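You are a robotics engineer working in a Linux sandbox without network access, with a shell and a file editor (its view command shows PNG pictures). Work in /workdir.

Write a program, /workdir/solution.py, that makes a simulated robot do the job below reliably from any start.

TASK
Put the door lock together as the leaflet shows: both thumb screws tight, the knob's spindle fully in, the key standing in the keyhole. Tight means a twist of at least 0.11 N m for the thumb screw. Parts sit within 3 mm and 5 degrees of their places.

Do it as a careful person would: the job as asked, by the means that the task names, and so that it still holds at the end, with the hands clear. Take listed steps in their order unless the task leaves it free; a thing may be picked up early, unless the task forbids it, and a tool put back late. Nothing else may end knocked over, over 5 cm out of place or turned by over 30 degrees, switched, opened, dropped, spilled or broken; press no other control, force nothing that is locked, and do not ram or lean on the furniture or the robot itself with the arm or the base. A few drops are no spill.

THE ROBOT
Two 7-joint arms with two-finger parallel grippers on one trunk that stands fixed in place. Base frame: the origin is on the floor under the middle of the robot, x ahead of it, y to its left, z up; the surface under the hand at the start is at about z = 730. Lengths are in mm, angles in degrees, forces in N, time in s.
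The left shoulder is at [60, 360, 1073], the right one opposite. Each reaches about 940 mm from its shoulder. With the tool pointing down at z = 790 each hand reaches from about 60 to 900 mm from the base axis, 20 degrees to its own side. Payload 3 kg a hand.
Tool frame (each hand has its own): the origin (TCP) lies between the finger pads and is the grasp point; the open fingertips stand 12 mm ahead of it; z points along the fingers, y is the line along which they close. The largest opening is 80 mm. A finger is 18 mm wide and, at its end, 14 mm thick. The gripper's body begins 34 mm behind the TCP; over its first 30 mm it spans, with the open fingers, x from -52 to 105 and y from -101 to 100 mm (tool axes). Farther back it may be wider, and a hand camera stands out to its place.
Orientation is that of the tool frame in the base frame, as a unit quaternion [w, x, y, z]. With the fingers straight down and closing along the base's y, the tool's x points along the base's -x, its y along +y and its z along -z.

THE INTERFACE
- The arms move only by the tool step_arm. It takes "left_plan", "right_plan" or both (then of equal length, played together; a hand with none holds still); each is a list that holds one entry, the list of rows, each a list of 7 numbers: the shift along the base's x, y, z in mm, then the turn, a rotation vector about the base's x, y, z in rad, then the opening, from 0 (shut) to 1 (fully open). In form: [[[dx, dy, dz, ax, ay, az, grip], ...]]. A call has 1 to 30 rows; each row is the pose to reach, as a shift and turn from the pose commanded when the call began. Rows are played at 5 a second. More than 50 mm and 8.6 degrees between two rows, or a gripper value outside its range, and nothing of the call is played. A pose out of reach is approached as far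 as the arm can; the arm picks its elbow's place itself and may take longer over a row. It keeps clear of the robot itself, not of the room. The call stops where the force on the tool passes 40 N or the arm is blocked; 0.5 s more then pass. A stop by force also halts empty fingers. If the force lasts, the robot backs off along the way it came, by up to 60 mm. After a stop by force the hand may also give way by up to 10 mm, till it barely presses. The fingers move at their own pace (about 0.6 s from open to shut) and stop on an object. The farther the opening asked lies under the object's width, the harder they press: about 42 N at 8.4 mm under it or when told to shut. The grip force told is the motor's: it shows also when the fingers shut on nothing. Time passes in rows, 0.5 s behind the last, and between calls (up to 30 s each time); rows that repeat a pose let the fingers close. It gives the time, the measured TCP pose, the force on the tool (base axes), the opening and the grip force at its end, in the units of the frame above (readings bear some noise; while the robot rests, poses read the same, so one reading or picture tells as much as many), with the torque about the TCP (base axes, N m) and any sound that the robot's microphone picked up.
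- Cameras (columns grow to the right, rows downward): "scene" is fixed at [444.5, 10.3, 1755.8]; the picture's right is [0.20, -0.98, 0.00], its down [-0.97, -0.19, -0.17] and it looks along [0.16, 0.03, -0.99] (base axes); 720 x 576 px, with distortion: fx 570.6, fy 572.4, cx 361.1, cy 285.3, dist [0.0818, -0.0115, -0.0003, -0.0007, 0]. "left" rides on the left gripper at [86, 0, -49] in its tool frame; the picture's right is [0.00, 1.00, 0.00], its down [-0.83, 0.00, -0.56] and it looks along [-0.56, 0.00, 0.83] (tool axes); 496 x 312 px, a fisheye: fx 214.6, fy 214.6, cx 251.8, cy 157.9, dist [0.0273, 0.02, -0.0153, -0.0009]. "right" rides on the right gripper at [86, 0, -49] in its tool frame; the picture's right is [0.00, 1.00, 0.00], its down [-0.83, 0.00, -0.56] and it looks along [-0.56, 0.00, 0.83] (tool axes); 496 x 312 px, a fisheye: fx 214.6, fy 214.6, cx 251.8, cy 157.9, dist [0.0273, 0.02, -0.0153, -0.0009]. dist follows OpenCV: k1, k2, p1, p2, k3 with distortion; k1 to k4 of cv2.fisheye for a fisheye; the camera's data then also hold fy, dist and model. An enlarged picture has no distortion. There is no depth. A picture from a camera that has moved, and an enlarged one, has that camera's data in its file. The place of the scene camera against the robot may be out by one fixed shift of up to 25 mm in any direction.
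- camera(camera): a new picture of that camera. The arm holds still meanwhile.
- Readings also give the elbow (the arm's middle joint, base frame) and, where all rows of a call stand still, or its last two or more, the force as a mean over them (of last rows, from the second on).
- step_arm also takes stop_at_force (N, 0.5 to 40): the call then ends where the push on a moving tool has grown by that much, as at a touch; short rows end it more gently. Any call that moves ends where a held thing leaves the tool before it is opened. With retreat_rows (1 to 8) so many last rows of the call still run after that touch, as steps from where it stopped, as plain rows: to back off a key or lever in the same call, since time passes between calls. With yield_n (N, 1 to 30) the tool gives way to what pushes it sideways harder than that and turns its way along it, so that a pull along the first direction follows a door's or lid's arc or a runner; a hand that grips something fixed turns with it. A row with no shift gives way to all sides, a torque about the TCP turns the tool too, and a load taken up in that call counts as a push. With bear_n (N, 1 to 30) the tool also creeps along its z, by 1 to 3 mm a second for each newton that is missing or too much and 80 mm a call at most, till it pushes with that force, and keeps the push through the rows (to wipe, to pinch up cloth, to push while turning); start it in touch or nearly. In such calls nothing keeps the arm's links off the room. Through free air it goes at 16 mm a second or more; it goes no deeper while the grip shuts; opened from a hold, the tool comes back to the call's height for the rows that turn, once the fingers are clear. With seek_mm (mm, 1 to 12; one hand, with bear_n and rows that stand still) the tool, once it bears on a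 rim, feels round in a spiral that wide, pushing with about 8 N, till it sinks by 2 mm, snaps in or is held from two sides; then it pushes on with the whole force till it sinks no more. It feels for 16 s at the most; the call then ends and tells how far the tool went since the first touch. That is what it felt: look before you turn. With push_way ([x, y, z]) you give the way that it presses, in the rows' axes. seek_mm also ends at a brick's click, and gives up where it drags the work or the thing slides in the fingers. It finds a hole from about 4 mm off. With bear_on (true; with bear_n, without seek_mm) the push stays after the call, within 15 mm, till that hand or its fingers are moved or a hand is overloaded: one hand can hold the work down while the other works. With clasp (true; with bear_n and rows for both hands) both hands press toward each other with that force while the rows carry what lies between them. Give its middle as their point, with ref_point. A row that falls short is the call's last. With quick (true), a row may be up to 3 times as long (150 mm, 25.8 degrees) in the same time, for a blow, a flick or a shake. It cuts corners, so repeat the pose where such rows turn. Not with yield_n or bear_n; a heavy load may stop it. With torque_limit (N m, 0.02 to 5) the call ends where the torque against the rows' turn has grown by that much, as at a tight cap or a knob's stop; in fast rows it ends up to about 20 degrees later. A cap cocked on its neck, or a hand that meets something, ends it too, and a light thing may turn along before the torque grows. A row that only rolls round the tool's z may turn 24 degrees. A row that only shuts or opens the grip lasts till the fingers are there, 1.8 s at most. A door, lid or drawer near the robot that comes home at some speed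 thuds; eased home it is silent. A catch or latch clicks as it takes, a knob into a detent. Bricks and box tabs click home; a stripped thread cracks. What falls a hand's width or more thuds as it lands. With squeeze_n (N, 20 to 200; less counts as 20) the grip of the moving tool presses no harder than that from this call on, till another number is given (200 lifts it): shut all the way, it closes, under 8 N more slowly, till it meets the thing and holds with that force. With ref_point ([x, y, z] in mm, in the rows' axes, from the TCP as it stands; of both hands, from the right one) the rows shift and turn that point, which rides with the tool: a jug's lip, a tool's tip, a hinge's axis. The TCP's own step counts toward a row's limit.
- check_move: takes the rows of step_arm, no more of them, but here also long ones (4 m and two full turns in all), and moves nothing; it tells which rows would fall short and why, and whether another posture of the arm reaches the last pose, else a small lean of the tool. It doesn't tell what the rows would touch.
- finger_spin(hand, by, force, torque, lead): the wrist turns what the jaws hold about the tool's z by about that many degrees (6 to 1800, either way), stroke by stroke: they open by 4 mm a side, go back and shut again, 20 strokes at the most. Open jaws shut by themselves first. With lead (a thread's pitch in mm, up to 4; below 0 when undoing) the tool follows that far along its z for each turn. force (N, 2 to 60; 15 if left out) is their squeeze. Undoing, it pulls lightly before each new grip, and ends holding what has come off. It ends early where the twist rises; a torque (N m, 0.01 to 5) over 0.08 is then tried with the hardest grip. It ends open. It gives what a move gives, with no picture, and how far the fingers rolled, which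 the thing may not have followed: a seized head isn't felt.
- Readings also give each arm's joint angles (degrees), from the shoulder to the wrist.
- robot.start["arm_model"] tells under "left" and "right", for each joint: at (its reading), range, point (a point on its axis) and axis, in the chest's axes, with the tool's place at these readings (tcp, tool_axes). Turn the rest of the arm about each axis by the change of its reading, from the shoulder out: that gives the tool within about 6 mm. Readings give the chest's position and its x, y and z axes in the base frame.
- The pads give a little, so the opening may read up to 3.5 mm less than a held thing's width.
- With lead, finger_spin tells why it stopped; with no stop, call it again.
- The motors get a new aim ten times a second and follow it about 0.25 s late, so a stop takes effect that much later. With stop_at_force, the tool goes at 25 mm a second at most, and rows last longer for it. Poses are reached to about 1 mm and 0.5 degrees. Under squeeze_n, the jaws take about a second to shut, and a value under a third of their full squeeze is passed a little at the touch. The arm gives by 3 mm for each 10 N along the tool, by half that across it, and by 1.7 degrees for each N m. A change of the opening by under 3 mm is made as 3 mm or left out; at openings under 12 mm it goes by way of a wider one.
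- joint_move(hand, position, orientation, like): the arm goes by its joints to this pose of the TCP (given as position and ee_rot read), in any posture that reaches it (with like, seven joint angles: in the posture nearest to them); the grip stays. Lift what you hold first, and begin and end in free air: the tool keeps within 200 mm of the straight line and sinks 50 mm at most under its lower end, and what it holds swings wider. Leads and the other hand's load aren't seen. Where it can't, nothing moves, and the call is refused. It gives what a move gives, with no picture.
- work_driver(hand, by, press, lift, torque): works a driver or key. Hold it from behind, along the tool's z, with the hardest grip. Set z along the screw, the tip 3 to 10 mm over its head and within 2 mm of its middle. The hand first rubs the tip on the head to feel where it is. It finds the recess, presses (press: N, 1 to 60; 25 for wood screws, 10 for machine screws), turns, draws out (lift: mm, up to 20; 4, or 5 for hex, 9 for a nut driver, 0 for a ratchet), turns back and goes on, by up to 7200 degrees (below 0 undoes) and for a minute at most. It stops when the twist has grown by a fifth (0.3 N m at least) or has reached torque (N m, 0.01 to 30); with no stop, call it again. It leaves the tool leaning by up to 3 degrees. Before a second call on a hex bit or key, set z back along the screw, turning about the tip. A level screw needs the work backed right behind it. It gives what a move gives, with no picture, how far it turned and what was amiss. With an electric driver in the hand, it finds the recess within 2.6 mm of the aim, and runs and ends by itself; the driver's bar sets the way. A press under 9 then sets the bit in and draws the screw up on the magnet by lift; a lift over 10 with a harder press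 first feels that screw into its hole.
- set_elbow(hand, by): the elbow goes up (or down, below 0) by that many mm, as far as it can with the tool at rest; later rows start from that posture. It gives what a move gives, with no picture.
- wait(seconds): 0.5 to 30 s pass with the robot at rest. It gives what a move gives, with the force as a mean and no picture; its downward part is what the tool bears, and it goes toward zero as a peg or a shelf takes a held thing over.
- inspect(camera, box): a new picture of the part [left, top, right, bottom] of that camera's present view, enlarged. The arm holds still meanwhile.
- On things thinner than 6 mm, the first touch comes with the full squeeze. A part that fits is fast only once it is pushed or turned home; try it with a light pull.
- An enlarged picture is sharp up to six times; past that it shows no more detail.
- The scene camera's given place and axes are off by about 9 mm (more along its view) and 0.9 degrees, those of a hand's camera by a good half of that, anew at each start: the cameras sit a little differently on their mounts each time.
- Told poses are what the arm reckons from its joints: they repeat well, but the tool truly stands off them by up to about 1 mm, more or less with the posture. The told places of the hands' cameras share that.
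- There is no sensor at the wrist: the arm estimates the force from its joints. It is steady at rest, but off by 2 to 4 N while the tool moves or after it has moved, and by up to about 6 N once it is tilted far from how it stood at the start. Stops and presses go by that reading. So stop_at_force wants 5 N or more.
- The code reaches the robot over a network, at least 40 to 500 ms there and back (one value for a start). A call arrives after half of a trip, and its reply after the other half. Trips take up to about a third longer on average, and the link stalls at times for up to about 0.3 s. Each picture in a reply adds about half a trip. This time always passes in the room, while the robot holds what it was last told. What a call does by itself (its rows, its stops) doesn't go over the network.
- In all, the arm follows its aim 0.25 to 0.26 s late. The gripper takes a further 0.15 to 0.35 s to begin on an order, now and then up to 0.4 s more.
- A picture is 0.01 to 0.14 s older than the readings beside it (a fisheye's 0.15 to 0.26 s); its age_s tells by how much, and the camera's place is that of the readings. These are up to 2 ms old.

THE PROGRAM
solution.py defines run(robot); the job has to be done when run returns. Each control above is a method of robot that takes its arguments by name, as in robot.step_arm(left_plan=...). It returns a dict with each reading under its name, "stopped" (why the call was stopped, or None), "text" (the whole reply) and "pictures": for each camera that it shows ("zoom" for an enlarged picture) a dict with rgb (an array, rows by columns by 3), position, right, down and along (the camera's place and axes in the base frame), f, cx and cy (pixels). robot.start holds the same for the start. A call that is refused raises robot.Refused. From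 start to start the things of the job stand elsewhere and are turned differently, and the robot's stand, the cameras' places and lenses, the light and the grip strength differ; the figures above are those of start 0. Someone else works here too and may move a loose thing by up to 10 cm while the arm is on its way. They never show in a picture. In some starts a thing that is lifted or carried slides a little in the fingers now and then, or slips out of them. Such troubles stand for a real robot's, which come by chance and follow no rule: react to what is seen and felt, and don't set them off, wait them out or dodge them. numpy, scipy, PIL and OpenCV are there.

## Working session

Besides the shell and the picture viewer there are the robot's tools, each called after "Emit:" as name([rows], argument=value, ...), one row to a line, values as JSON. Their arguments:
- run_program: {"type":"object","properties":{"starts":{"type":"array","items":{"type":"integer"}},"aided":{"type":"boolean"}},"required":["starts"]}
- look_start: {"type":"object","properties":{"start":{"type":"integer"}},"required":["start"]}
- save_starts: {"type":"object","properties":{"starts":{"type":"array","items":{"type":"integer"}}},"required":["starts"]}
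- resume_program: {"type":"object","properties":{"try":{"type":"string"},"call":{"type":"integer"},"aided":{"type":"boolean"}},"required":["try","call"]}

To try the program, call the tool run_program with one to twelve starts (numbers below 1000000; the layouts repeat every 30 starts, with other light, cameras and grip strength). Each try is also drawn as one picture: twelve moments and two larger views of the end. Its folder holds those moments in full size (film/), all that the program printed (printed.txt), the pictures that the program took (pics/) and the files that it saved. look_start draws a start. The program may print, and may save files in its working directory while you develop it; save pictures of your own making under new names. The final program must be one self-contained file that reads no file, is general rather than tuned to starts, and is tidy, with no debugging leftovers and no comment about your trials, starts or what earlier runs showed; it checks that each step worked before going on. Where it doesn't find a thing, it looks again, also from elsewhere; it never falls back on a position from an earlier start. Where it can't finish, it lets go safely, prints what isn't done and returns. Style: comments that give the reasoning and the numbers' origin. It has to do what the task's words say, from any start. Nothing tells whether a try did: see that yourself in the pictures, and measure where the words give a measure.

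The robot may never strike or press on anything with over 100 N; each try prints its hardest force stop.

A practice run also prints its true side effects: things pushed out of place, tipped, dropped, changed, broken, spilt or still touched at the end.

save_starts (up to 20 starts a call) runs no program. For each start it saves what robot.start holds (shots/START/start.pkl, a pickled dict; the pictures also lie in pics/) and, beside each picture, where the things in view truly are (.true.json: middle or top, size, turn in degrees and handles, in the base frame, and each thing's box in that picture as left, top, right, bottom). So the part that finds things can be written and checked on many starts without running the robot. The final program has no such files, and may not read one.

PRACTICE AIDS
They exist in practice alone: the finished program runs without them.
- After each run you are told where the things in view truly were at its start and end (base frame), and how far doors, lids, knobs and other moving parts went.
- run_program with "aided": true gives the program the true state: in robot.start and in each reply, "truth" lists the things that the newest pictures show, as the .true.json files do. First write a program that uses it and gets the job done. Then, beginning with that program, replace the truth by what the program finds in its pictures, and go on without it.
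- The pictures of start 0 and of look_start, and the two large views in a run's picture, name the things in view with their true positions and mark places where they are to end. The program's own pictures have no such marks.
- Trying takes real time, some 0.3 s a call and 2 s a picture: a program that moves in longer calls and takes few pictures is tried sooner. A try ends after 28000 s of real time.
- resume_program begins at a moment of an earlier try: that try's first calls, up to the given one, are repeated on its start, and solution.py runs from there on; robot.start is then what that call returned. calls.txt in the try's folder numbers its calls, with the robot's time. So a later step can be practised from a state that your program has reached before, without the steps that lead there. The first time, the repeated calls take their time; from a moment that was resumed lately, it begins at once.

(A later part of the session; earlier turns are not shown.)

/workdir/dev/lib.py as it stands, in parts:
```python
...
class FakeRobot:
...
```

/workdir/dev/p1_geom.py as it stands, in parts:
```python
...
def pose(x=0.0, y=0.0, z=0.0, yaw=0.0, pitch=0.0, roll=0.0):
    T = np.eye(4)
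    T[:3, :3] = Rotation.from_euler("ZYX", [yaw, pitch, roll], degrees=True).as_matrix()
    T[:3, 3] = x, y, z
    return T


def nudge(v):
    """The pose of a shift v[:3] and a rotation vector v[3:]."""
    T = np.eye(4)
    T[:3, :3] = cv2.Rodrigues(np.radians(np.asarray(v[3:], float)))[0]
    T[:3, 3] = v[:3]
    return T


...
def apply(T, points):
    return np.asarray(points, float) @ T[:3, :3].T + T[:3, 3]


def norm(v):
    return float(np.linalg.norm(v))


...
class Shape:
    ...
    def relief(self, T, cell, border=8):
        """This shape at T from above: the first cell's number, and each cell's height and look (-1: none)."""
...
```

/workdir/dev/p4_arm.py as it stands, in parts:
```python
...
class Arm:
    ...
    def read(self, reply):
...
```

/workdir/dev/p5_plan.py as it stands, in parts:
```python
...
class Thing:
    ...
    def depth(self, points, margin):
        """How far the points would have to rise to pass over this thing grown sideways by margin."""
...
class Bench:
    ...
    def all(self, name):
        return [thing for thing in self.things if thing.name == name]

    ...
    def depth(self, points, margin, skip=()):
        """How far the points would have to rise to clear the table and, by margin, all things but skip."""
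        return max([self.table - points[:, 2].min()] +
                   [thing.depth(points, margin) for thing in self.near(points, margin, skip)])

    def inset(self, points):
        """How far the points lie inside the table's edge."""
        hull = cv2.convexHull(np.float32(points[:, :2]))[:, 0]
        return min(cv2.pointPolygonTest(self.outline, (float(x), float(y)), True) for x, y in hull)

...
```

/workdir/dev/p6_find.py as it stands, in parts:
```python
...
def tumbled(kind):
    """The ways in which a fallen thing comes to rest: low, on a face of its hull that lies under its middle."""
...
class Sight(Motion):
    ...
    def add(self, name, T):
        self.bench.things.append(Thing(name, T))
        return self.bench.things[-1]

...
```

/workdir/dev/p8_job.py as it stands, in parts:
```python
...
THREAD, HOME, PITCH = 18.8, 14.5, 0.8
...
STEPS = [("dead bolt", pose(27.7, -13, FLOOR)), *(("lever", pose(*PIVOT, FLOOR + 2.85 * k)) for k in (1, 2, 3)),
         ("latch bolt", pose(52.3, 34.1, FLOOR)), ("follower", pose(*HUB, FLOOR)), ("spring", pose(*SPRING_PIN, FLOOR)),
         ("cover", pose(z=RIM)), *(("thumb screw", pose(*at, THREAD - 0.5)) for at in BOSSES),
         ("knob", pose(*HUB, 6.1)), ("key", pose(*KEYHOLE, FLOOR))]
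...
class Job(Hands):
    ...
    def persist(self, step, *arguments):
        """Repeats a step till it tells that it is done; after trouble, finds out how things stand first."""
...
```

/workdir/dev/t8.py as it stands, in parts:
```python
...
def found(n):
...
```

```bash
cd /workdir && cat dev/p6_find.py
```

```text
# ----------------------------------------------------------------------------
# Getting about, and finding things on the table.
# ----------------------------------------------------------------------------

SURE = 0.42  # a fit with less support than this is not trusted
LEVEL = (2, 2, 0.7, 0.3, 0.3, 2)  # how far off a level thing may be where a chart puts it
ASKEW = (3, 3, 5, 6, 6, 2.5)  # and one that may lean on another
# The knob on its side rests on its dome and on the spindle's end.
KNOB_LYING = pose(z=23.1, pitch=70.5) @ pose(z=-57)
# How each thing usually lies: (pose over the table, how far off that may be).
USUAL = {"lever": [(pose(z=20), LEVEL)], "thumb screw": [(pose(z=27), LEVEL)], "key": [(pose(z=6), LEVEL)],
         "cover": [(pose(z=12), ASKEW), (pose(), LEVEL)], "knob": [(pose(), LEVEL), (KNOB_LYING, ASKEW)]}
# The holders' places for their parts.
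SLOTS = {"screw holder": [("thumb screw", pose(-75, 0, 27)), ("thumb screw", pose(-30, 0, 27)), ("key", pose(15, 0, 6))],
         "lever holder": [("lever", pose(x, -30.3, 20, 90)) for x in (-55, 0, 55)]}
AREA = 480, 1000, -680, 680  # the part of the room that the hands reach


def tumbled(kind):
    """The ways in which a fallen thing comes to rest: low, on a face of its hull that lies under its middle."""
    hull, middle, downs = ConvexHull(kind.shape.points), kind.skin.mean(0), [np.array([0, 0, -1])]
    depths = -(hull.equations @ np.r_[middle, 1])
    for k in np.argsort(depths):
        down = hull.equations[k, :3]
        if depths[k] < 2.5 * depths.min() and (hull.equations @ np.r_[middle + depths[k] * down, 1]).max() < 0.3:
            if len(kind.turns) > 1:
                down = np.array([math.hypot(*down[:2]), 0, down[2]])
            if max(down @ other for other in downs) < 0.88:
                downs.append(down)
                yield kind.shape.resting(-down)


def fill(chart, points, margin, value):
    """Allows or forbids the chart's cells within margin of the points' hull."""
    mask = np.zeros(chart.allowed.shape, np.uint8)
    hull = cv2.convexHull(np.int32(np.rint((points[:, :2] - chart.origin) / chart.CELL)))
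    cv2.fillConvexPoly(mask, hull, 1)
    if margin:
        cv2.polylines(mask, [hull], True, int(margin > 0), 2 * round(abs(margin) / chart.CELL))
    chart.allowed[mask > 0] = value


def patches(chart, look, thinnest):
    """The outlines of the chart's patches of one look, without those under so many cells wide; the largest first."""
    mask = np.uint8(cv2.blur(np.float32(look), (5, 5)) > 70)
    mask = cv2.morphologyEx(cv2.morphologyEx(mask, cv2.MORPH_OPEN, np.ones((thinnest,) * 2)), cv2.MORPH_CLOSE, np.ones((3, 3)))
    lines = cv2.findContours(mask, cv2.RETR_EXTERNAL, cv2.CHAIN_APPROX_SIMPLE)[0]
    return sorted((np.float32(line * chart.CELL + chart.origin) for line in lines), key=cv2.contourArea, reverse=True)


def table_outline(chart):
    """The hull of the large patches of wood."""
    wood = patches(chart, chart.level(2)[-2], 9)
    return cv2.convexHull(np.vstack([line for line in wood if cv2.contourArea(line) > 0.3 * cv2.contourArea(wood[0])]))


def find_leaflet(chart, outline):
    """The leaflet stands at the back and faces the robot: its foot is the near side of the paper
    that reaches the far end of the table's outline. If there is none, it stands beyond that."""
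    chart.allowed[:] = False
    fill(chart, np.r_[outline[:, 0], outline[:, 0] + (40, 0)], 0, True)
    far = outline[..., 0].max()
    paper = [line for line in patches(chart, chart.level(2)[-1] * chart.allowed, 2) if line[..., 0].max() > far - 30]
    if not paper or cv2.contourArea(paper[0]) < 300:
        return pose(far, 0, chart.table)
    hull = cv2.approxPolyDP(cv2.convexHull(paper[0]), 3, True)[:, 0]
    corner, other = sorted(max(zip(hull, np.roll(hull, -1, 0)), key=lambda side: side[0][1] - side[1][1]), key=lambda end: end[0])
    run = (other - corner) / norm(other - corner)
    return pose(*(corner + 210 * run), chart.table, wrap(math.degrees(math.atan2(run[1], run[0])) - 90, 180))


def mounting_from(arm, pads, cases, table):
    """The camera's mounting, and the case's pose, that explain these (view, fit) pairs best.
    The fingers, whose place in the tool is known, fix its shift; the case, which has to
    stay where it is when seen from all sides, fixes its turn."""
    old, case = arm.mounting, cases[0][1].T if cases else np.eye(4)
    # No fit is taken for better than the arm's own reckoning: 0.15 mm between postures.
    sights = [(view, fit, frame, np.linalg.cholesky(np.linalg.inv(
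        np.linalg.inv(fit.information + 1e-3 * np.eye(6)) + np.diag(np.repeat(floor, 3) ** 2))).T)
        for group, frame, floor in ((pads, MOUNT, (0.05, 0.03)), (cases, pose(*apply(case, CASE.middle)), (0.15, 0.05)))
        for view, fit in group]

    def lying(x):
        return pose(*case[:2, 3], table) @ nudge(x[6:]) @ pose(yaw=yaw_of(case))

    def misfit(x):
        rows = [x / [4, 4, 7, 0.35, 0.35, 0.35, 50, 50, 2, 0.15, 0.15, 20]]
        for view, fit, frame, root in sights:
            seen = view.told @ old @ inv(view.told @ nudge(x[:6])) @ (np.eye(4) if frame is MOUNT else lying(x))
            rows.append(root @ twist(inv(frame) @ seen @ inv(fit.T) @ frame))
        return np.concatenate(rows)

    x = least_squares(misfit, np.r_[twist(old), np.zeros(6)], loss="soft_l1").x
    return nudge(x[:6]), lying(x)


class Motion:
    """Moves one hand at a time over what stands on the table."""

    def __init__(self, robot):
        self.robot = robot
        self.arms = [Arm(robot, "left"), Arm(robot, "right")]
        self.bench = Bench(self.arms, 730.0)

    def park(self, arm):
        """Out of the other arm's way and out of its pictures."""
        goal = hand_at((470, arm.side * 480, 1060), -arm.side * 60)
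        if gap(arm.T, goal, FINGER_POINTS) > 10:
            self.travel(arm, goal)
            if arm.winding() > 60:
                arm.unwind()

    def use(self, arm):
        """Gives this arm the table to itself, in a posture that leaves its joints room."""
        for other in self.arms:
            if not other.load and (other is not arm or arm.winding() > 150):
                self.park(other)

    def travel(self, arm, goal, opening=None):
        """Up, across and down to goal, 18 mm over what is known: that also clears any flat-lying part
        that has been moved. A load follows the ground at that height, so that it would not fall far."""
        points, way = arm.outline(), [arm.T, *arm.between(arm.T, goal, 15)]
        heights = np.array([T[2, 3] + self.bench.depth(apply(T, points), 20, [arm.load]) + 18 for T in way])
        arm.opening = opening or arm.opening
        if not arm.load:
            start, end = (arm.within_reach(raised(T, max(0, heights.max() - T[2, 3]))) for T in (arm.T, goal))
            return arm.reach(start, end, goal)
        heights[[0, -1]] = np.maximum(heights[[0, -1]], (arm.T[2, 3], goal[2, 3]))
        steps = np.arange(len(way))
        heights = (heights - 10 * np.abs(steps[:, None] - steps)).max(1)
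        way = [arm.within_reach(raised(T, height - T[2, 3])) for T, height in zip(way, heights)]
        arm.follow(arm.line(way[0], step=30) + way[1:-1:2] + [way[-1], *arm.between(way[-1], goal, 30), goal])


class Sight(Motion):
    """Finds out where things are."""

    def __init__(self, robot):
        super().__init__(robot)
        self.case = None

    def occluders(self, points, skip):
        """What may hide these points of skip: the things about them, and fingers that hold it."""
        return ([(other.shape, other.T) for other in self.bench.near(points, 90, [skip])] +
                [(FINGER_SHADE, arm.T @ T) for arm in self.arms if skip and arm.load is skip for T in finger_poses(arm.width)])

    def locate(self, thing, views, spread, tries=2):
        """Measures a thing anew; tells whether the views showed it."""
        others = self.occluders(thing.points, thing)
        fit = measure(thing.shape, thing.T, views, spread, others, tries=tries)
        if thing.name in ROUND:
            fit = best_yaw(thing.shape, fit, views, others)
        if fit.support > SURE:
            self.settle(thing, fit.T)
        return fit.support > SURE

    def lock(self):
        """What shows of the lock: the case, till the cover is on."""
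        return next((cover for cover in self.bench.all("cover") if cover.seat is not None), self.case)

    def settle(self, thing, T):
        """Notes a thing's pose. What has been put together moves as one."""
        thing.T = T
        if thing is self.lock():
            self.case.T = T if thing is self.case else T @ inv(thing.seat)
            for part in self.bench.things:
                if part.seat is not None:
                    part.T = self.case.T @ part.seat

    def stands(self, arm, point, headings, distance, oblique):
        """For each heading (from the way that the arm points) a free pose whose camera has the point before it."""
        azimuth = arm.roll(pose(*point) @ DOWN)[1]
        # (lean, where in the picture, how far): from straight above, then more and more from the side.
        ways = [(23, -0.2, 1), (34, 0, 1), (0, -0.2, 1), (0, 0.1, 1.15), (-18, 0.1, 1.3), (-25, 0.1, 1.7)]
        for heading in headings:
            for lean, row, far in ways[2:3] * oblique + ways:
                T = hand_at((0, 0, 0), azimuth + heading, lean)
                T = pose(*(point - apply(T @ MOUNT, far * distance * np.array([0, row, 1])))) @ T
                # 100 mm over the table is above the key, the tallest part.
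                if (arm.spare(T) > 5 and T[2, 3] > self.bench.table + 100
                        and self.bench.depth(apply(T, arm.outline()), 25) < -15):
                    yield T
                    break

    def nearer_arm(self, point):
        return min(self.arms, key=lambda arm: norm(point - arm.shoulder))

    def close_views(self, points, count=1, distance=200, arm=None, widest=0.7, oblique=False):
        """Pictures of these points from count sides."""
        middle = (points.min(0) + points.max(0)) / 2
        arm, views = arm or self.nearer_arm(middle), []
        self.use(arm)
        headings = -arm.side * np.array([0, 180, 90, -90, 135, 45])
        for T in itertools.islice(self.stands(arm, middle, headings, distance, oblique), count):
            self.travel(arm, T, OPEN)
            views += arm.look(points, widest)
        return views

    def survey(self, arm, x=650):
        """The arm's half of the table from two stands 400 mm above it, the camera looking straight down."""
        self.use(arm)
        views, T = [], hand_at((0, 0, 0), 180, 34.2)
        for y in (420, 140):
            self.travel(arm, pose(*(np.array([x, arm.side * y, self.bench.table + 400]) - apply(T, MOUNT[:3, 3]))) @ T, OPEN)
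            views += [arm.window(np.array(middle), 0.33) for middle in itertools.product((-0.3, 0.3), (-0.5, 0.1))]
        arm.wood = np.median(np.vstack([colour(view.tone[::8, ::8]).reshape(-1, 3) for view in views]), 0)
        return views

    def see_fingers(self, arm):
        """A first calibration of the camera on the hand's own fingers; gives the views and their fits."""
        self.travel(arm, hand_at((600, arm.side * 430, 1000), 0))
        shots = []
        for width in (20, 50, 80):
            arm.open_to(width)
            view = arm.own_view(arm.look(apply(arm.T, np.r_[finger_points(width + 8), [(15, 0, -36)]]), 2)[0])
            view.blockers = []
            solids = [placed(T, solid) for T in finger_poses(arm.width) for solid in FINGER]
            shots.append((view, Shape(grey=[*solids, PALM_SOLID])))
        for spread in ((3.5, 3.5, 7, 0.3, 0.3, 0.3), (1, 1, 1.5, 0.3, 0.3, 0.3)):
            pads = [(view, measure(shape, np.eye(4), [view], spread, frame=MOUNT)) for view, shape in shots]
            arm.mounting = mounting_from(arm, pads, [], 0)[0]
        return shots

    def calibrate(self, arm, shots):
        """Completes the camera's calibration on the case, seen from three sides."""
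        views = self.close_views(self.case.points, 3, 215, arm)
        for spread in ((3, 3, 2, 0.5, 0.5, 1.5), (0.8, 0.8, 0.8, 0.4, 0.4, 0.5)):
            pads = [(view, measure(shape, np.eye(4), [view], (1, 1, 1.5, 0.3, 0.3, 0.3), frame=MOUNT)) for view, shape in shots]
            cases = [(view, measure(CASE, self.case.T, [view], spread, tries=3)) for view in views]
            cases = [(view, fit) for view, fit in cases if fit.support > SURE]
            if not cases:
                return False
            arm.mounting, self.case.T = mounting_from(arm, pads, cases, self.bench.table)
        return len(cases) > 1

    def open_chart(self, views, area=AREA, skip=None):
        """A chart in which the table's free parts are allowed."""
        chart = Chart(views, self.bench.table, area)
        self.mask(chart, skip)
        return chart

    def mask(self, chart, skip=None, only=None):
        chart.allowed[:] = False
        fill(chart, self.bench.outline[:, 0], 4, True)
        for thing in self.bench.things:
            if thing is not skip and (only is None or thing.name in only):
                fill(chart, thing.points, 0, False)

    def sightings(self, chart, name, rests, count, thing=None):
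        """(score, pose, spread) of the likeliest places of a thing, the best first. The score adds
        the match in the chart to the share of its edges that the pictures themselves show."""
        shape, found = KINDS[name].shape, []
        for rest, spread in rests:
            rolls = tilt_of(rest) < 5 and name in ("thumb screw", "knob")
            for match, T in chart.candidates(shape, rest, count, 3 if spread is ASKEW else 1, (0, 1 if rolls else 360)):
                others = self.occluders(apply(T, shape.points), thing)
                fit = measure(shape, T, chart.views, spread, others)
                if spread is ASKEW:
                    fit = measure(shape, fit.T, chart.views, np.multiply(spread, 0.4), others)
                found.append((match + fit.support, fit.T, spread))
        return sorted(found, key=lambda entry: -entry[0])

    def confirm(self, name, sightings, thing=None, sides=1):
        """The pose of that sighting which a close look bears out best, or None."""
        shape, best = KINDS[name].shape, Fit(None, SURE + 0.12, None, 0)
        twins = [other for other in self.bench.all(name) if other is not thing]
        sightings = [entry for entry in sightings if entry[0] > 0.65 and all(
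            norm(apply(entry[1], shape.middle) - other.middle) > 6 for other in twins)]
        for _, T, spread in sightings[:4]:
            if best.support < 0.68:
                points = apply(T, shape.points)
                views = self.close_views(np.r_[points - 12, points + 12], sides)
                others = self.occluders(points, thing)
                fit = measure(shape, T, views, np.multiply(spread, 0.7), others, tries=3)
                if spread is ASKEW:
                    fit = measure(shape, fit.T, views, np.multiply(spread, 0.3), others)
                if name in ROUND:
                    fit = best_yaw(shape, fit, views, others, ALL_TURNS)
                best = max(best, fit, key=lambda entry: entry.support)
        return best.T

    def add(self, name, T):
        self.bench.things.append(Thing(name, T))
        return self.bench.things[-1]

    def find_holder(self, chart, name):
        """Wood on wood shows poorly, so a holder is told by the parts that it carries."""
        part, slots = SLOTS[name][0][0], [T for kind, T in SLOTS[name] if kind != "key"]
        shape, holder = KINDS[part].shape, KINDS[name].shape
        if part == "lever":
            guesses = [T @ inv(slot) for _, T, _ in self.sightings(chart, part, USUAL[part], 4)[:2] for slot in slots]
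        else:
            guesses = [T @ pose(yaw=turn) for _, T, _ in self.sightings(chart, name, [(pose(), LEVEL)], 3) for turn in (0, 180)]
        scored = []
        for T in guesses:
            fit = measure(holder, T, chart.views, (2, 2, 0.3, 0.1, 0.1, 1), [(shape, T @ slot) for slot in slots])
            fits = [measure(shape, fit.T @ slot, chart.views, LEVEL, [(holder, fit.T)]) for slot in slots]
            scored.append((fit.support + 2 * np.mean([f.support for f in fits]), fit.T, [f.T for f in fits]))
        _, T, poses = max(scored, key=lambda entry: entry[0])
        self.add(name, T)
        for (kind, slot), found in itertools.zip_longest(SLOTS[name], poses):
            self.add(kind, T @ slot if found is None else found)

    def find_cover_holder(self, chart):
        """It may lie mostly under the cover. What the cover hides then speaks neither for nor against a place."""
        cover = self.bench.all("cover")[0]
        chart.allowed[:] = False
        fill(chart, cover.points, 8, True)
        hidden = chart.allowed.copy()
        self.mask(chart)
        for maps in (chart.level(height) for height in range(2, 20, 4)):
            maps[:, hidden] = maps[:, chart.allowed].mean(1)[:, None]
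        self.mask(chart, cover)
        # Only the holder can keep all of the cover off the table.
        if cover.points[:, 2].min() > self.bench.table + 12:
            chart.allowed[:] = False
            fill(chart, cover.middle[None], 60, True)
        fits = [measure(COVER_HOLDER, T, chart.views, LEVEL, self.occluders(apply(T, COVER_HOLDER.points), None))
                for _, T in chart.candidates(COVER_HOLDER, pose(), 12)]
        self.add("cover holder", max(fits, key=lambda fit: (fit.support - 0.2) * math.sqrt(fit.count)).T)

    def find_case(self, views):
        chart = Chart(views, self.bench.table, AREA)
        self.bench.things, self.bench.outline = [], table_outline(chart)
        self.add("leaflet", find_leaflet(chart, self.bench.outline))
        # Till the cameras are calibrated, their pictures do not agree; so each is searched alone.
        found = [entry for arm in self.arms for entry in self.sightings(
            self.open_chart([view for view in views if view.arm is arm]), "case", [(pose(), LEVEL)], 2)]
        return [T for _, T, _ in sorted(found, key=lambda entry: -entry[0])]

    def find_parts(self, views):
        """All things but the case, the large and plain ones first, so that they are not taken for small ones."""
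        chart = self.open_chart(views)
        self.add("cover", self.sightings(chart, "cover", USUAL["cover"], 3)[0][1])
        for name in SLOTS:
            self.mask(chart)
            self.find_holder(chart, name)
        for name in ("knob", "dead bolt", "latch bolt", "follower", "spring"):
            # A bolt may lie half under the cover.
            self.mask(chart, self.bench.all("cover")[0] if "bolt" in name else None)
            T = self.confirm(name, self.sightings(chart, name, USUAL.get(name, [(pose(), LEVEL)]), 5))
            if T is not None:
                self.add(name, T)
        self.find_cover_holder(chart)

    def overview(self, point):
        """A chart's worth of pictures of the 170 mm around point, from two sides."""
        ring = np.c_[circle(170, *point[:2]), np.full(20, self.bench.table)]
        area = np.c_[np.mgrid[-3:4, -3:4].reshape(2, -1).T * 55 + point[:2], np.full(49, self.bench.table)]
        views = self.close_views(np.r_[ring, area], 2, 330, widest=0.36)
        return views, (point[0] - 180, point[0] + 180, point[1] - 180, point[1] + 180)

    def spots(self, chart, name, thing):
        """Poses at the few different places where the chart shows the thing best, in any lie and at any
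        height up to the screw holder's. Places on the other parts, and far from the last one, come later."""
        kind, found, chosen = KINDS[name], [], []
        self.mask(chart, only=["leaflet"])
        rests = [pose(), *(tumbled(kind) if kind.spans else [])]
        for rest, height in itertools.product(rests, (0, 9, 22, 36)):
            for match, T in chart.candidates(kind.shape, raised(rest, height), 4, 2):
                middle = apply(T, kind.shape.middle)
                taken = any(other.depth(middle[None] * [1, 1, 0], 5) > 0 for other in self.bench.things
                            if other is not thing and other.kind.grasps and other is not self.case and other.seat is None)
                found.append((match - 0.25 * taken - (norm(middle - thing.middle) / 1500 if thing else 0), middle, T))
        for _, middle, T in sorted(found, key=lambda entry: -entry[0]):
            if len(chosen) < 3 and all(norm((middle - other)[:2]) > 25 for other in chosen):
                chosen.append(middle)
                yield T

    def examine(self, name, T, thing):
        """The best fit of a thing that lies about at T, in whatever way, from three sides."""
        shape, bench = KINDS[name].shape, self.bench
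        middle, extent = apply(T, shape.middle), shape.radius + 22
        around = np.array([(*(middle[:2] + offset), bench.table + z) for offset in circle(extent, n=8) for z in (0, 35)])
        views = self.close_views(around, 3, max(200, 2.2 * extent), oblique=True)
        others = self.occluders(around, thing)
        twins = [other.middle for other in bench.all(name) if other is not thing]

        def merit(fit):
            points = apply(fit.T, KINDS[name].skin)
            if points[:, 2].min() < bench.table - 3 or any(norm(apply(fit.T, shape.middle) - twin) < 2 for twin in twins):
                return -1
            # A pose that is mostly hidden has so few edges left that they may fit by chance.
            if fit.count < 0.35 * sum(len(view.samples(shape, fit.T)[0]) for view in views):
                return -1
            return fit.evidence * (1 if bench.depth(points, 3, [thing]) > -3 else 0.8)  # things do not hover

        if not views:
            return Fit(T, 0, None, 0)
        fits = [measure(shape, start, views, (2, 2, 2, 6, 6, 6), others)
                for start in [T, *(any_poses(shape, views, middle, bench.table, others, 24) if name != "case" else [])]]
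        for keep, spread in ((10, (1.5, 1.5, 1.5, 5, 5, 5)), (5, (1, 1, 1, 3, 3, 3))):
            fits = [max(fit, measure(shape, fit.T, views, spread, others), key=merit) for fit in sorted(fits, key=merit)[-keep:]]
        if name in ROUND:
            fits += [best_yaw(shape, fit, views, others, ALL_TURNS) for fit in fits]
        best = max(fits, key=merit)
        if merit(best) <= 0:
            return Fit(T, 0, None, 0)
        # Views from far-apart postures disagree by up to a millimetre, so each is judged after a small shift of its own.
        alone = [measure(shape, best.T, [view], (0.4, 0.4, 0.4, 0.2, 0.2, 0.2), others) for view in views]
        return Fit(best.T, sum(fit.support * fit.count for fit in alone) / (sum(fit.count for fit in alone) + 1), None, best.count)

    def search(self, name, thing=None):
        """Looks for a thing that was not found, or has been moved or dropped: at and near its last
        place, then all over the table from other stands than at first. Gives its pose, or None."""
        def guesses(near):
            rests = near and self.bench.depth(thing.points, 1, [thing]) > -3
            if rests:
                yield thing.T
            views, area = self.overview(thing.middle) if near else (
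                [view for arm in self.arms for view in self.survey(arm, 700)], AREA)
            yield from self.spots(Chart(views, self.bench.table, area), name, thing)
            if near and not rests:
                yield thing.T

        best = Fit(None, SURE + 0.08, None, 0)
        for near in (True, False) if thing else (False,):
            for T in guesses(near):
                fit = self.examine(name, T, thing)
                best = fit if fit.support > SURE + 0.08 and fit.evidence > best.evidence else best
                if best.support > 0.6:
                    break
            if best.T is not None:
                return best.T
        return None

    def find_again(self, thing):
        T = self.confirm(thing.name, [(1, thing.T, LEVEL)], thing, 2) if thing is self.lock() else None
        T = self.search(thing.name, thing) if T is None else T
        if T is None:
            raise Stuck(f"the {thing.name} cannot be found")
        # An upright key stands in a keyhole, which hides the bit; and the bow is the same from both sides.
        if thing.name == "key" and tilt_of(T) < 15 and abs(wrap(yaw_of(T) - yaw_of(thing.T))) > 90:
            T = T @ pose(yaw=180)
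        self.settle(thing, T)
```

```bash
cd /workdir && cat dev/lib.py dev/t8.py dev/t10.py; cat dev/all.sh; nproc; python3 -c "import mujoco" ; ls runs | tail -20
```

```text
import sys,pickle,glob,json,time,types
sys.path.insert(0,'/workdir/dev')
import os
for f in ('p1_geom','p2_view','p3_models','p4_arm','p5_plan','p6_find','p7_hands','p8_job'):
    if os.path.exists(f'/workdir/dev/{f}.py'): exec(compile(open(f'/workdir/dev/{f}.py').read(),f,'exec'))
from montage import montage
np.set_printoptions(precision=2,suppress=True,linewidth=200)
def pics(d,pat='*_zoom.json'):
    out=[]
    for f in sorted(glob.glob(d+'/pics/'+pat)):
        p=json.load(open(f)); p['rgb']=cv2.imread(f[:-4]+'png')[:,:,::-1].copy(); p['file']=f; out.append(p)
    return out
def fakearm(n): return types.SimpleNamespace(name=n,mounting=np.eye(4))
def survey(n,wide=False):
    d=[d for k in ('009','011','012','013') for d in glob.glob(f'/workdir/runs/{k}_start{n}')][0]
    A=[fakearm('left'),fakearm('right')]
    V=[View(p,A[i//10]) for i,p in enumerate(pics(d)) if wide or p['f']>500]
    if os.path.exists(f'/workdir/dev/cal/{n}.pkl'):
        for a,x in zip(A,pickle.load(open(f'/workdir/dev/cal/{n}.pkl','rb'))): a.mounting=nudge(x)
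    for a in A: a.wood=np.median(np.vstack([colour(v.tone[::8,::8]).reshape(-1,3) for v in V if v.arm is a]),0)
    return V
def truth(n):
    out={}
    for c in ('scene','left','right'):
        for x in json.load(open(f'/workdir/shots/{n}/pics/000_{c}.true.json'))['things']: out[(x['name'],tuple(x['centre']))]=x
    return list(out.values())
def draw(v,items,scale=2,label=None,crop=False,dots=True):
    im=cv2.resize(v.rgb[:,:,::-1],None,fx=scale,fy=scale,interpolation=cv2.INTER_CUBIC); U=[]
    for k,(shape,T) in enumerate(items):
        p,d=v.samples(shape,T,[x for j,x in enumerate(items) if j!=k],spacing=4)
        uv=v.pixels(apply(inv(v.camera)@T,p)); U.append(uv)
        for p in uv if dots else []: cv2.circle(im,tuple(np.int32(((p+0.5)*scale-0.5)*16)),10,[(255,0,0),(0,0,255),(0,200,0),(255,0,255)][k%4],-1,cv2.LINE_AA,4)
    if crop and len(U[0]):
        lo=np.maximum(U[0].min(0)-15,0)*scale; hi=(U[0].max(0)+15)*scale; im=im[int(lo[1]):int(hi[1]),int(lo[0]):int(hi[0])].copy()
    if label is not None: cv2.putText(im,str(label),(5,20),0,0.6,(255,0,0),2)
    return im
def true_things(truth):
    names = {'lock case': 'case', 'lock lever': 'lever', 'square-holed follower': 'follower', 'latch spring': 'spring', 'lock cover': 'cover', 'door knob': 'knob', 'iron key': 'key','lock leaflet':'leaflet'}
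    out = []
    for t in truth:
        n = names.get(t['name'], t['name'])
        if n not in KINDS: continue
        sh = KINDS[n].shape; z = t['foot_top_z'][0]
        T=pose(*t['centre'][:2], z, t['yaw']) @ pose(*-sh.middle[:2])
        if n=='leaflet': T=pose(*t['centre'][:2], z, t['yaw']+90) @ pose(*-sh.middle[:2])
        if t['tilt']>2:
            if n=='knob': T=pose(*t['centre'], t['yaw'],t['tilt']) @ pose(*-sh.middle)
            else: T=pose(*t['centre'], t['yaw']) @ pose(*-sh.middle)
        out.append(Thing(n,T))
    return out
class FakeRobot:
    def __init__(s,n): s.start=pickle.load(open(f'/workdir/shots/{n}/start.pkl','rb'))
def plot(B,extra=(),scale=0.45):
    im=np.full((int(700*scale),int(1400*scale),3),255,np.uint8)
    px=lambda P:np.int32(np.c_[700-P[:,1],1150-P[:,0]]*scale)
    if B.outline is not None: cv2.polylines(im,[px(B.outline.reshape(-1,2))],True,(0,150,0))
    for t,c in [(t,(0,0,0)) for t in B.things]+[(t,(0,0,255)) for t in extra]:
        for q in px(t.points): 
            if 0<=q[1]<im.shape[0] and 0<=q[0]<im.shape[1]: im[q[1],q[0]]=c
    return im
# plan simulator: found things (cached), perfect hands
exec(open('/workdir/dev/lib.py').read())
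OUT=[]
def log(*a): pass
def save_state(*a): pass
class Sim(Job):
    def confirm(s,name,sightings,thing=None,sides=1): return sightings[0][1]
    def take(s,thing,move):
        move.arm.T=thing.T@move.grasp.T; move.arm.load,move.arm.hold=thing,inv(move.grasp.T); s.t=thing
        OUT.append(f"{thing.name.split()[-1][:3] if 'bolt' not in thing.name else thing.name[:4]}{move.arm.name[0].upper()}{move.cost:.0f}")
    def set_down(s,move): s.settle(move.arm.load,move.goal); OUT[-1]+='>(%d,%d)'%tuple(move.arm.load.middle[:2]); move.arm.load=None
    def insert(s,move,seat): move.arm.load.T=s.case.T@seat
    def let_go(s,arm,*a): arm.load=None
    def check_lock(s,*a): pass
    def locate(s,*a): return True
    def review(s,*a): return True
    def check_spindle(s,*a): pass
    def tighten(s,screw):
        screw.seat=pose(*screw.seat[:2,3],HOME); screw.T=s.case.T@screw.seat; return True
Arm.look=lambda *a: []
def found(n):
    S=Sim(FakeRobot(n)); f=f'/workdir/dev/cal/found{n}.pkl'
    if not os.path.exists(f):
        V=survey(n)
        for a,v in zip(S.arms,(V[0],V[-1])): a.mounting,a.wood=v.arm.mounting,v.arm.wood
        for v in V: v.arm=S.arms[v.arm.name=='right']
        S.case=S.add('case',S.find_case(V)[0]); S.find_parts(V)
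        pickle.dump((S.bench.outline,[(t.name,t.T) for t in S.bench.things]),open(f,'wb'))
    S.bench.outline,th=pickle.load(open(f,'rb')); S.bench.things=[]
    for name,T in th: S.add(name,T)
    S.case=S.bench.all('case')[0]; return S
if __name__=='__main__':
  for n in map(int,sys.argv[1:]):
    S=found(n); t0=time.time(); OUT.clear()
    try: S.persist(S.make_room); S.assemble()
    except Stuck as e: OUT.append(f'STUCK {e}')
    print(n,' '.join(OUT),f'[{time.time()-t0:.0f}s]',flush=True)
__name__='x'; exec(open('/workdir/dev/t8.py').read())
def fall(thing,T):
    # quasi-static: lower the middle by small rolls
    P=thing.shape.points[ConvexHull(thing.shape.points).vertices]-thing.kind.skin.mean(0); up=T[2,:3].copy(); R=T.copy(); rng=np.random.default_rng(0)
    for it in range(400):
        c=up+rng.normal(0,0.02,(30,3)); c/=np.linalg.norm(c,axis=1,keepdims=True); h=-(P@c.T).min(0)
        if h.min()<-(P@up).min(): up=c[h.argmin()]
    w=T[:3,:3]@up; Q=nudge(np.r_[0,0,0,Rotation.align_vectors([[0,0,1]],[w])[0].as_rotvec(degrees=True)]); m=apply(T,thing.shape.middle)
    N=pose(*m)@Q@pose(*-m)@T; return raised(N,730-apply(N,thing.shape.points)[:,2].min())
class Sim2(Sim):
    def take(s,thing,move):
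        Sim.take(s,thing,move); OUT[-1]=f"[t{tilt_of(thing.T):.0f} {move.arm.name[0].upper()}{move.cost:.0f} lean{180-tilt_of(move.arm.T):.0f}>{180-tilt_of(move.goal@move.grasp.T):.0f} d{move.drop}"
    def set_down(s,move):
        t=move.arm.load; s.settle(t,fall(t,move.goal) if tilt_of(move.goal)>1 else move.goal); OUT[-1]+=f' rel{tilt_of(move.goal):.0f}]'; move.arm.load=None
rng=np.random.default_rng(int(sys.argv[1])); want=sys.argv[3:] 
for n in rng.permutation(30)[:int(sys.argv[2])]:
    S=found(n); S.persist(S.make_room)
    for k,(name,seat) in enumerate(STEPS):
        loose=[t for t in S.bench.all(name) if t.seat is None]; thing=loose[0]
        if name!='cover' and (not want or name.split()[0] in want) and not (name=='lever' and len(loose)>1) and not (name=='thumb screw' and len(loose)>1):
            rests=list(tumbled(thing.kind))[:4]; rest=rests[rng.integers(len(rests))]
            for _ in range(200):
                c=thing.middle+rng.uniform(0,1)*(S.case.middle-thing.middle)+rng.normal(0,25,3)
                T=pose(*c[:2],730,rng.uniform(0,360))@pose(*-apply(rest,thing.shape.middle)[:2])@rest; p=apply(raised(T,1),thing.kind.skin)
                if S.bench.depth(p*[1,1,0]+[0,0,731],1,[thing])<0 and S.bench.inset(p)>0: break
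            thing.T=T; S.__class__=Sim2; OUT.clear(); t0=time.time()
            try: S.persist(S.install,name,seat)
            except Stuck as e: OUT.append(f'STUCK {e} t{tilt_of(thing.T):.0f}')
            print(n,name,' '.join(OUT[:4]+OUT[4:][-1:]),f'{time.time()-t0:.0f}s',flush=True); S.__class__=Sim
        thing.seat=seat if name!='thumb screw' else pose(*seat[:2,3],HOME); thing.T=S.case.T@thing.seat
#!/bin/bash
cd /workdir; dev/mk.sh $(ls dev/p[1-9]_*.py) "$@"
2
033_start141
034_start140
035_start120
035_start142
035_start143
035_start146
035_start148
035_start149
035_start160
035_start168
036_start121
036_start123
036_start127
036_start129
037_start121
037_start123
038_start121
038_start123
038_start127
038_start132
```

```bash
cd /workdir && cat dev/hooks.py dev/ckpt.py dev/e18.py dev/nodrop.py dev/brief.sh; for d in runs/038_*; do echo $d; dev/brief.sh $d | tail -14; done
```

```text
# ---- dev only ----
import pickle, os, time
np.set_printoptions(precision=2, suppress=True, linewidth=200)
LOG = open('log.txt', 'w'); COUNT = [0]; CLOCK = [0]
def log(*a):
    print(f'[{CLOCK[0]:.0f}s c{CALLS[0]}]', *a, file=LOG, flush=True)
CALLS = [0]
class Spy:
    def __init__(s, robot): s._r = robot; s.start = robot.start; s.Refused = robot.Refused
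    def __getattr__(s, name):
        f = getattr(s._r, name)
        def g(**kw):
            r = f(**kw); CALLS[0] += 1; CLOCK[0] = r.get('t', CLOCK[0])
            if r.get('truth'): s.truth = r['truth']
            if name == 'finger_spin': log('  keys', [k for k in r if not k.startswith(('left', 'right'))]) if CALLS[0] % 50 == 0 or not hasattr(Spy, 'seen') else 0; Spy.seen = 1
            extra = [l for l in r['text'].split('\n') if not l.startswith(('t:', 'left_', 'right_', 'chest', 'left joints', 'right joints')) and l.strip()]
            if extra and name != 'inspect': log('  !', name, {k: v for k, v in kw.items() if 'plan' not in k}, ' | '.join(extra).replace('; the commanded pose now lies on the row\'s line, as far along as the tool got', '')[:400])
            return r
        return g
def name_of(shape): return next((k.name for k in KINDS.values() if k.shape is shape), 'other')
_measure = measure
def measure(shape, T, views, spread, others=(), frame=None, tries=2):
    fit = _measure(shape, T, views, spread, others, frame, tries)
    fr = pose(*apply(T, shape.middle)) if frame is None else frame
    COUNT[0] += 1
    sd = np.sqrt(np.diag(np.linalg.inv(fit.information + np.diag(1 / np.square(spread)))))
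    log(f'  fit {COUNT[0]} {name_of(shape)} {"hand" if views[0].told is MOUNT else ""} v{len(views)} n{fit.count} s{fit.support:.2f} d', twist(inv(fr) @ fit.T @ inv(T) @ fr), 'sd', sd)
    v = max(views[-4:], key=lambda v: len(v.samples(shape, fit.T, (), 12)[0]) * v.f); im = cv2.resize(v.rgb[:, :, ::-1], None, fx=1.5, fy=1.5, interpolation=cv2.INTER_CUBIC)
    p, d = v.samples(shape, fit.T, others, 5)
    for q in v.pixels(apply(inv(v.camera) @ fit.T, p)): cv2.circle(im, tuple(np.int32(((q + .5) * 1.5 - .5) * 16)), 10, (255, 0, 255), -1, cv2.LINE_AA, 4)
    cv2.putText(im, f'{COUNT[0]} {name_of(shape)} {fit.support:.2f}', (5, 20), 0, 0.7, (255, 0, 0), 2)
    os.makedirs('fits', exist_ok=True); cv2.imwrite(f'fits/{COUNT[0]:03d}.jpg', im)
    return fit
def true_things(truth, table=730):
    names = {'lock case': 'case', 'lock lever': 'lever', 'square-holed follower': 'follower', 'latch spring': 'spring', 'lock cover': 'cover', 'door knob': 'knob', 'iron key': 'key'}
    out = []
    for t in truth:
        n = names.get(t['name'], t['name'])
        if n not in KINDS: continue
        sh = KINDS[n].shape; z = t['foot_top_z'][0]
        out.append(Thing(n, pose(*t['centre'][:2], z, t['yaw']) @ pose(*-sh.middle[:2])))
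    return out

def wrap_method(cls, name, before=None, after=None):
    f = getattr(cls, name)
    def g(s, *a, **k):
        if before: before(s, *a, **k)
        r = f(s, *a, **k)
        if after: after(s, r, *a, **k)
        return r
    setattr(cls, name, g)
def _exc(s, *a): Exception.__init__(s, *a); log(type(s).__name__.upper(), *a)
Trouble.__init__ = _exc; Stuck.__init__ = _exc
wrap_method(Job, 'take', lambda s, t, m: log('==', t.name, m.arm.name, 'cost', round(m.cost, 1), 'at', t.middle.round(), 'tilt', round(tilt_of(t.T)), 'grasp', m.grasp.T[:3, 3], np.round(np.r_[lean_and_heading(m.grasp.T)]), m.opening, m.drop, 'wind', round(m.arm.winding())))
wrap_method(Job, 'set_down', lambda s, m: log('set_down', m.arm.load.name, m.goal[:3, 3].round(), 'tilt', round(tilt_of(m.goal))))
wrap_method(Job, 'insert', lambda s, m, seat: log('insert', m.arm.load.name))
wrap_method(Job, 'check_hold', None, lambda s, r, arm: s.case and norm((arm.load.middle - s.case.middle)[:2]) < 90 and log('  held', twist(inv(s.case.T) @ arm.load.T), arm.reply['stopped']))
wrap_method(Job, 'sits', lambda s, t, seat: norm((inv(s.case.T @ seat) @ t.T)[:3, 3]) < 30 and log('seated', t.name, twist(inv(s.case.T @ seat) @ t.T)))
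wrap_method(Job, 'screw_height', None, lambda s, r, *a: log('screw', round(r, 2), s.case.T[:2, 3], round(yaw_of(s.case.T), 1)))
wrap_method(Job, 'examine', None, lambda s, r, n, T, t: log('examined', n, apply(T, KINDS[n].shape.middle), '->', apply(r.T, KINDS[n].shape.middle), 'tilt', round(tilt_of(r.T)), 's', round(r.support, 2)))
wrap_method(Job, 'find_again', lambda s, t: log('find again', t.name, t.middle), lambda s, r, t: log('found again', t.name, t.middle, 'tilt', round(tilt_of(t.T))))
wrap_method(Job, 'calibrate', None, lambda s, r, arm, shots: log('calibrated', arm.name, twist(arm.mounting), s.case.T[:3, 3], round(yaw_of(s.case.T), 1), r))
wrap_method(Job, 'find_parts', None, lambda s, r, v: log('found', [(t.name, t.middle.round().tolist(), round(yaw_of(t.T))) for t in s.bench.things]))
wrap_method(Bench, 'workplace', None, lambda s, r, c: r[0] is not None and log('workplace', r[0][:2, 3], round(yaw_of(r[0])), [b.name for b in r[1]]))
wrap_method(Job, 'carry_out', lambda s, step: save_state(s, step))
wrap_method(Job, 'review', lambda s, steps: log('review', steps))
wrap_method(Arm, 'unwind', lambda s: log('unwind', s.name, round(s.winding())), lambda s, r: log('unwound', round(s.winding())))
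wrap_method(Job, 'check_spindle', None, lambda s, r, arm: log('spindle', arm.votes.argmax() / 2, 'room yaw', round(yaw_of(arm.load.T), 1)))
_run = run
def run(robot): _run(Spy(robot))
# dev checkpoints: state saved before each step, for resume_program
def save_state(job, tag):
    st=dict(table=job.bench.table, outline=job.bench.outline, things=[(t.name,t.T,t.seat) for t in job.bench.things],
            arms=[(a.mounting,a.wood,a.bias,a.opening) for a in job.arms], calls=CALLS[0], t=CLOCK[0], fitted={k: job.bench.things.index(t) for k, t in job.fitted.items()})
    pickle.dump(st,open(f'state_{tag}.pkl','wb')); log('## checkpoint',tag,'call',CALLS[0])
def load_state(job, st):
    job.bench.table, job.bench.outline = st['table'], st['outline']
    for n,T,seat in st['things']: job.add(n,T).seat=seat
    job.case=job.bench.all('case')[0]; job.place=job.case.T
    for a,(m,w,b,o) in zip(job.arms,st['arms']): a.mounting,a.wood,a.bias,a.opening=m,w,b,o; a.read(job.robot.start)
    CALLS[0]=st['calls']; job.fitted={k: job.bench.things[i] for k, i in st.get('fitted', {}).items()}
def resumed(robot, start):
    spy=Spy(robot); old=pickle.load(open(start,'rb'))
    spy.start={**old, **robot.start, 'pictures': old['pictures']}
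    return spy
# key only: drop it, find it, hand it over, put it back into its holder
def run(robot):
    job = Job(Spy(robot)); job.persist(job.get_bearings); job.place = job.case.T
    key = job.bench.all('key')[0]; holder = job.bench.all('screw holder')[0]
    seat = inv(job.case.T) @ holder.T @ pose(15, 0, 6)
    for k in range(3):
        try:
            key.seat = None; move = job.bench.takes(key)[0]; job.take(key, move); arm = move.arm
            spot = next(itertools.islice(job.bench.free_places(key, KEY.resting((1, 0, 0)), key.middle + DICE.normal(0, 90, 3)), 3, None))[:3, 3]
            _travel(job, arm, pose(*spot[:2], job.bench.table + 110) @ hand_at((0, 0, 0), lean_and_heading(arm.T)[1]))
            arm.open_to(30); log('DROP', key.middle); arm.load = None; job.recover()
            job.persist(job.install, 'key', seat); log('ROUND DONE', k)
        except (Stuck, Trouble): break
    job.withdraw()
Motion.travel = _travel
#!/bin/bash
# short story of a run: drops, troubles, finds
grep -v '  fit' $1/log.txt | grep -E 'DROP|TROUBLE|STUCK|found again|truth|checkpoint|set_down|offered|heard' | grep -v -E 'found again (case|cover) .*tilt 0$' | awk '/truth/{if(prev~/found again/)printf "%s", "  <" $0; next} {printf "\n%s", $0; prev=$0}' | sed -E 's/<\[[0-9]+s c[0-9]+\] +/</g; s/  +/ /g; s/\.[0-9]+//g' | cut -c1-${2:-150}
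runs/038_start121

[149s c90] set_down case [672. 45. 730.] tilt 0
[165s c104] ## checkpoint 0 call 104
[201s c157] ## checkpoint 1 call 157
[221s c169] DROP lever [665. 50. 776.] share 0
[224s c171] TROUBLE injected drop
[269s c198] found again lever [675 81 740] tilt 20 <truth [674, 82, 740] tilt 19 off 1
[269s c198] STUCK no hand can bring the lever to its place
runs/038_start123
[149s c83] set_down case [708. 0. 730.] tilt 0
[153s c85] DROP case [727. 76. 761.] share 0
[155s c87] TROUBLE injected drop
[223s c132] set_down case [708. 0. 730.] tilt 0
[240s c145] ## checkpoint 0 call 145
[278s c187] ## checkpoint 1 call 187
[300s c199] DROP lever [713. 84. 772.] share 0
[303s c201] TROUBLE injected drop
[353s c228] found again lever [726 119 731] tilt 1 <truth [727, 120, 731] tilt 0 off 0
[401s c264] ## checkpoint 2 call 264
[424s c276] DROP lever [713. 76. 775.] share 0
[427s c278] TROUBLE injected drop
[516s c315] found again lever [726 107 735] tilt 2 <truth [727, 108, 734] tilt 0 off 1
[516s c315] STUCK no hand can bring the lever to its place
runs/038_start127

[134s c71] ## checkpoint 0 call 71
[166s c94] ## checkpoint 1 call 94
[197s c120] ## checkpoint 2 call 120
[230s c147] ## checkpoint 3 call 147
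[262s c170] ## checkpoint 4 call 170
[301s c195] ## checkpoint 5 call 195
[327s c209] DROP follower [608. 101. 777.] share 0
[330s c211] TROUBLE injected drop
[438s c253] found again follower [623 114 735] tilt 90 <truth [624, 115, 736] tilt 90 off 1
[438s c253] STUCK no hand can bring the follower to its place
runs/038_start132
[160s c87] set_down case [648. 15. 730.] tilt 0
[175s c100] ## checkpoint 0 call 100
[215s c140] ## checkpoint 1 call 140
[256s c168] ## checkpoint 2 call 168
[276s c180] DROP lever [740. 227. 773.] share 0
[279s c182] TROUBLE injected drop
[332s c209] found again lever [748 246 743] tilt 0 <truth [750, 244, 743] tilt 0 off 2
[363s c221] DROP lever [729. 165. 763.] share 0
[365s c223] TROUBLE injected drop
[417s c250] found again lever [737 162 731] tilt 179 <truth [738, 160, 731] tilt 180 off 2
[443s c259] set_down lever [608. 465. 737.] tilt 99
[487s c275] found again lever [631 427 731] tilt 1 <truth [632, 426, 731] tilt 0 off 2
[534s c303] ## checkpoint 3 call 303
[534s c303] STUCK no hand can bring the lever to its place
```

```bash
cd /workdir && cp -r dev dev_bak10 2>/dev/null; cat > dev/t40.py <<'EOF'
# drop-pose generator: saves scenes with one fallen part each
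__name__='x'; exec(open('/workdir/dev/t8.py').read())
COM={'dead bolt':(28,0,6),'lever':(28,1,1.4),'latch bolt':(-12,2.5,5.5),'follower':(-0.5,1.2,8.2),'spring':(1,0.5,6),'cover':(-3,1,2),'thumb screw':(0,0,14.3),'knob':(0,0,55),'key':(0,-0.5,42)}
def dense(kind):
    if not hasattr(kind,'dense'):
        sh=kind.shape; count=np.int32(np.linalg.norm(sh.edges[:,1]-sh.edges[:,0],axis=1)/1.5)+2
        P=np.vstack([np.linspace(a,b,n) for (a,b),n in zip(sh.edges,count)])
        first,h,_=sh.relief(np.eye(4),2.0); j,i=np.nonzero(h>-100); top=np.c_[(i+first[0])*2.0,(j+first[1])*2.0,h[j,i]]
        F=pose(roll=180); first,h,_=sh.relief(F,2.0); j,i=np.nonzero(h>-100); bot=apply(F,np.c_[(i+first[0])*2.0,(j+first[1])*2.0,h[j,i]])
        P=np.vstack([P,top,bot]) if kind.name in ('lever','cover','dead bolt') else P
        kind.dense=P[np.unique(np.rint(P/1.2),axis=0,return_index=True)[1]]
    return kind.dense
def settle_on(B,thing,T,rng,iters=500):
    c=np.array(COM[thing.name],float); P=dense(thing.kind)-c; xy=apply(T,c)[:2]; R=T[:3,:3].copy()
    near=B.near(np.array([[*xy,0]]),thing.shape.radius*1.6+30,[thing])
    def height(xy,R):
        p=P@R.T+[*xy,0]
        return max([B.table-p[:,2].min()]+[t.depth(p,0) for t in near])
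    h=height(xy,R)
    for it in range(iters):
        s=rng.choice([0.5,2,6]); w=rng.normal(0,s,3)*[1,1,0.3]; d=rng.normal(0,0.4*s*rng.random(),2)
        R2=nudge(np.r_[0,0,0,w])[:3,:3]@R; h2=height(xy+d,R2)
        if h2<h-0.15*norm(d)-1e-3: xy,R,h=xy+d,R2,h2
    out=np.eye(4); out[:3,:3]=R; out[:3,3]=np.r_[xy,h]-R@c
    return out
def scenes(seed,layouts,per):
    rng=np.random.default_rng(seed); out=[]
    for n in layouts:
        S=found(n); S.persist(S.make_room)
        for k,(name,seat) in enumerate(STEPS):
            thing=[t for t in S.bench.all(name) if t.seat is None][0]; home=thing.T; start=thing.middle; goal=apply(S.case.T@seat,thing.shape.middle)
            for _ in range(per):
                share=rng.uniform(0,1) if rng.random()<0.5 else min(1,rng.exponential(20)/norm(goal-start))
                c=start+share*(goal-start)+rng.normal(0,12,3)
                rests=[pose()]*(0 if thing.kind.lies is not None or name=='knob' else 6)+list(tumbled(thing.kind))[:4]*(name!='cover')
                if name in('follower','spring'): rests=rests[4:]
                rest=rests[rng.integers(len(rests))]
                T=pose(*c[:2],730,rng.uniform(0,360))@pose(*-apply(rest,thing.shape.middle)[:2])@rest
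                T=settle_on(S.bench,thing,T,rng)
                if S.bench.inset(apply(T,thing.shape.middle)[None])>5:
                    out.append(dict(n=n,step=k,outline=S.bench.outline,which=S.bench.things.index(thing),things=[(t.name,T if t is thing else t.T,t.seat) for t in S.bench.things]))
            thing.seat=seat if name!='thumb screw' else pose(*seat[:2,3],HOME); thing.T=S.case.T@thing.seat
        print(n,len(out),flush=True)
    return out
def load(sc,cls=Sim):
    S=cls(FakeRobot(sc['n'])); S.bench.outline=sc['outline']
    for nm,T,seat in sc['things']: S.add(nm,T).seat=seat
    S.case=S.bench.all('case')[0]; S.place=S.case.T; return S,S.bench.things[sc['which']]
if sys.argv[0].endswith('t40.py'):
    h=int(sys.argv[1]); pickle.dump(scenes(h,range(h,30,2),2),open(f'/workdir/dev/cal/scenes{h}.pkl','wb'))
EOF
export OMP_NUM_THREADS=1; (timeout 560 python3 dev/t40.py 0 > out/s0.txt 2>&1 &  timeout 560 python3 dev/t40.py 1 > out/s1.txt 2>&1; wait); tail -3 out/s0.txt out/s1.txt
```

```text
tail: option used in invalid context -- 3
```

```bash
cd /workdir && cat out/s0.txt out/s1.txt | tr '\n' ';'; ls -la dev/cal/scenes*; du -sh dev dev_bak10
```

```text
0 24;2 48;4 72;6 96;8 120;10 144;12 168;14 192;16 216;18 240;20 264;22 287;24 311;26 335;28 359;1 24;3 48;5 72;7 96;9 120;11 144;13 168;15 192;17 216;19 240;21 264;23 288;25 312;27 336;29 360;-rw-r--r-- 1 agent agent 223828 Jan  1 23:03 dev/cal/scenes0.pkl
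-rw-r--r-- 1 agent agent 224405 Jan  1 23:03 dev/cal/scenes1.pkl
204M	dev
203M	dev_bak10
```

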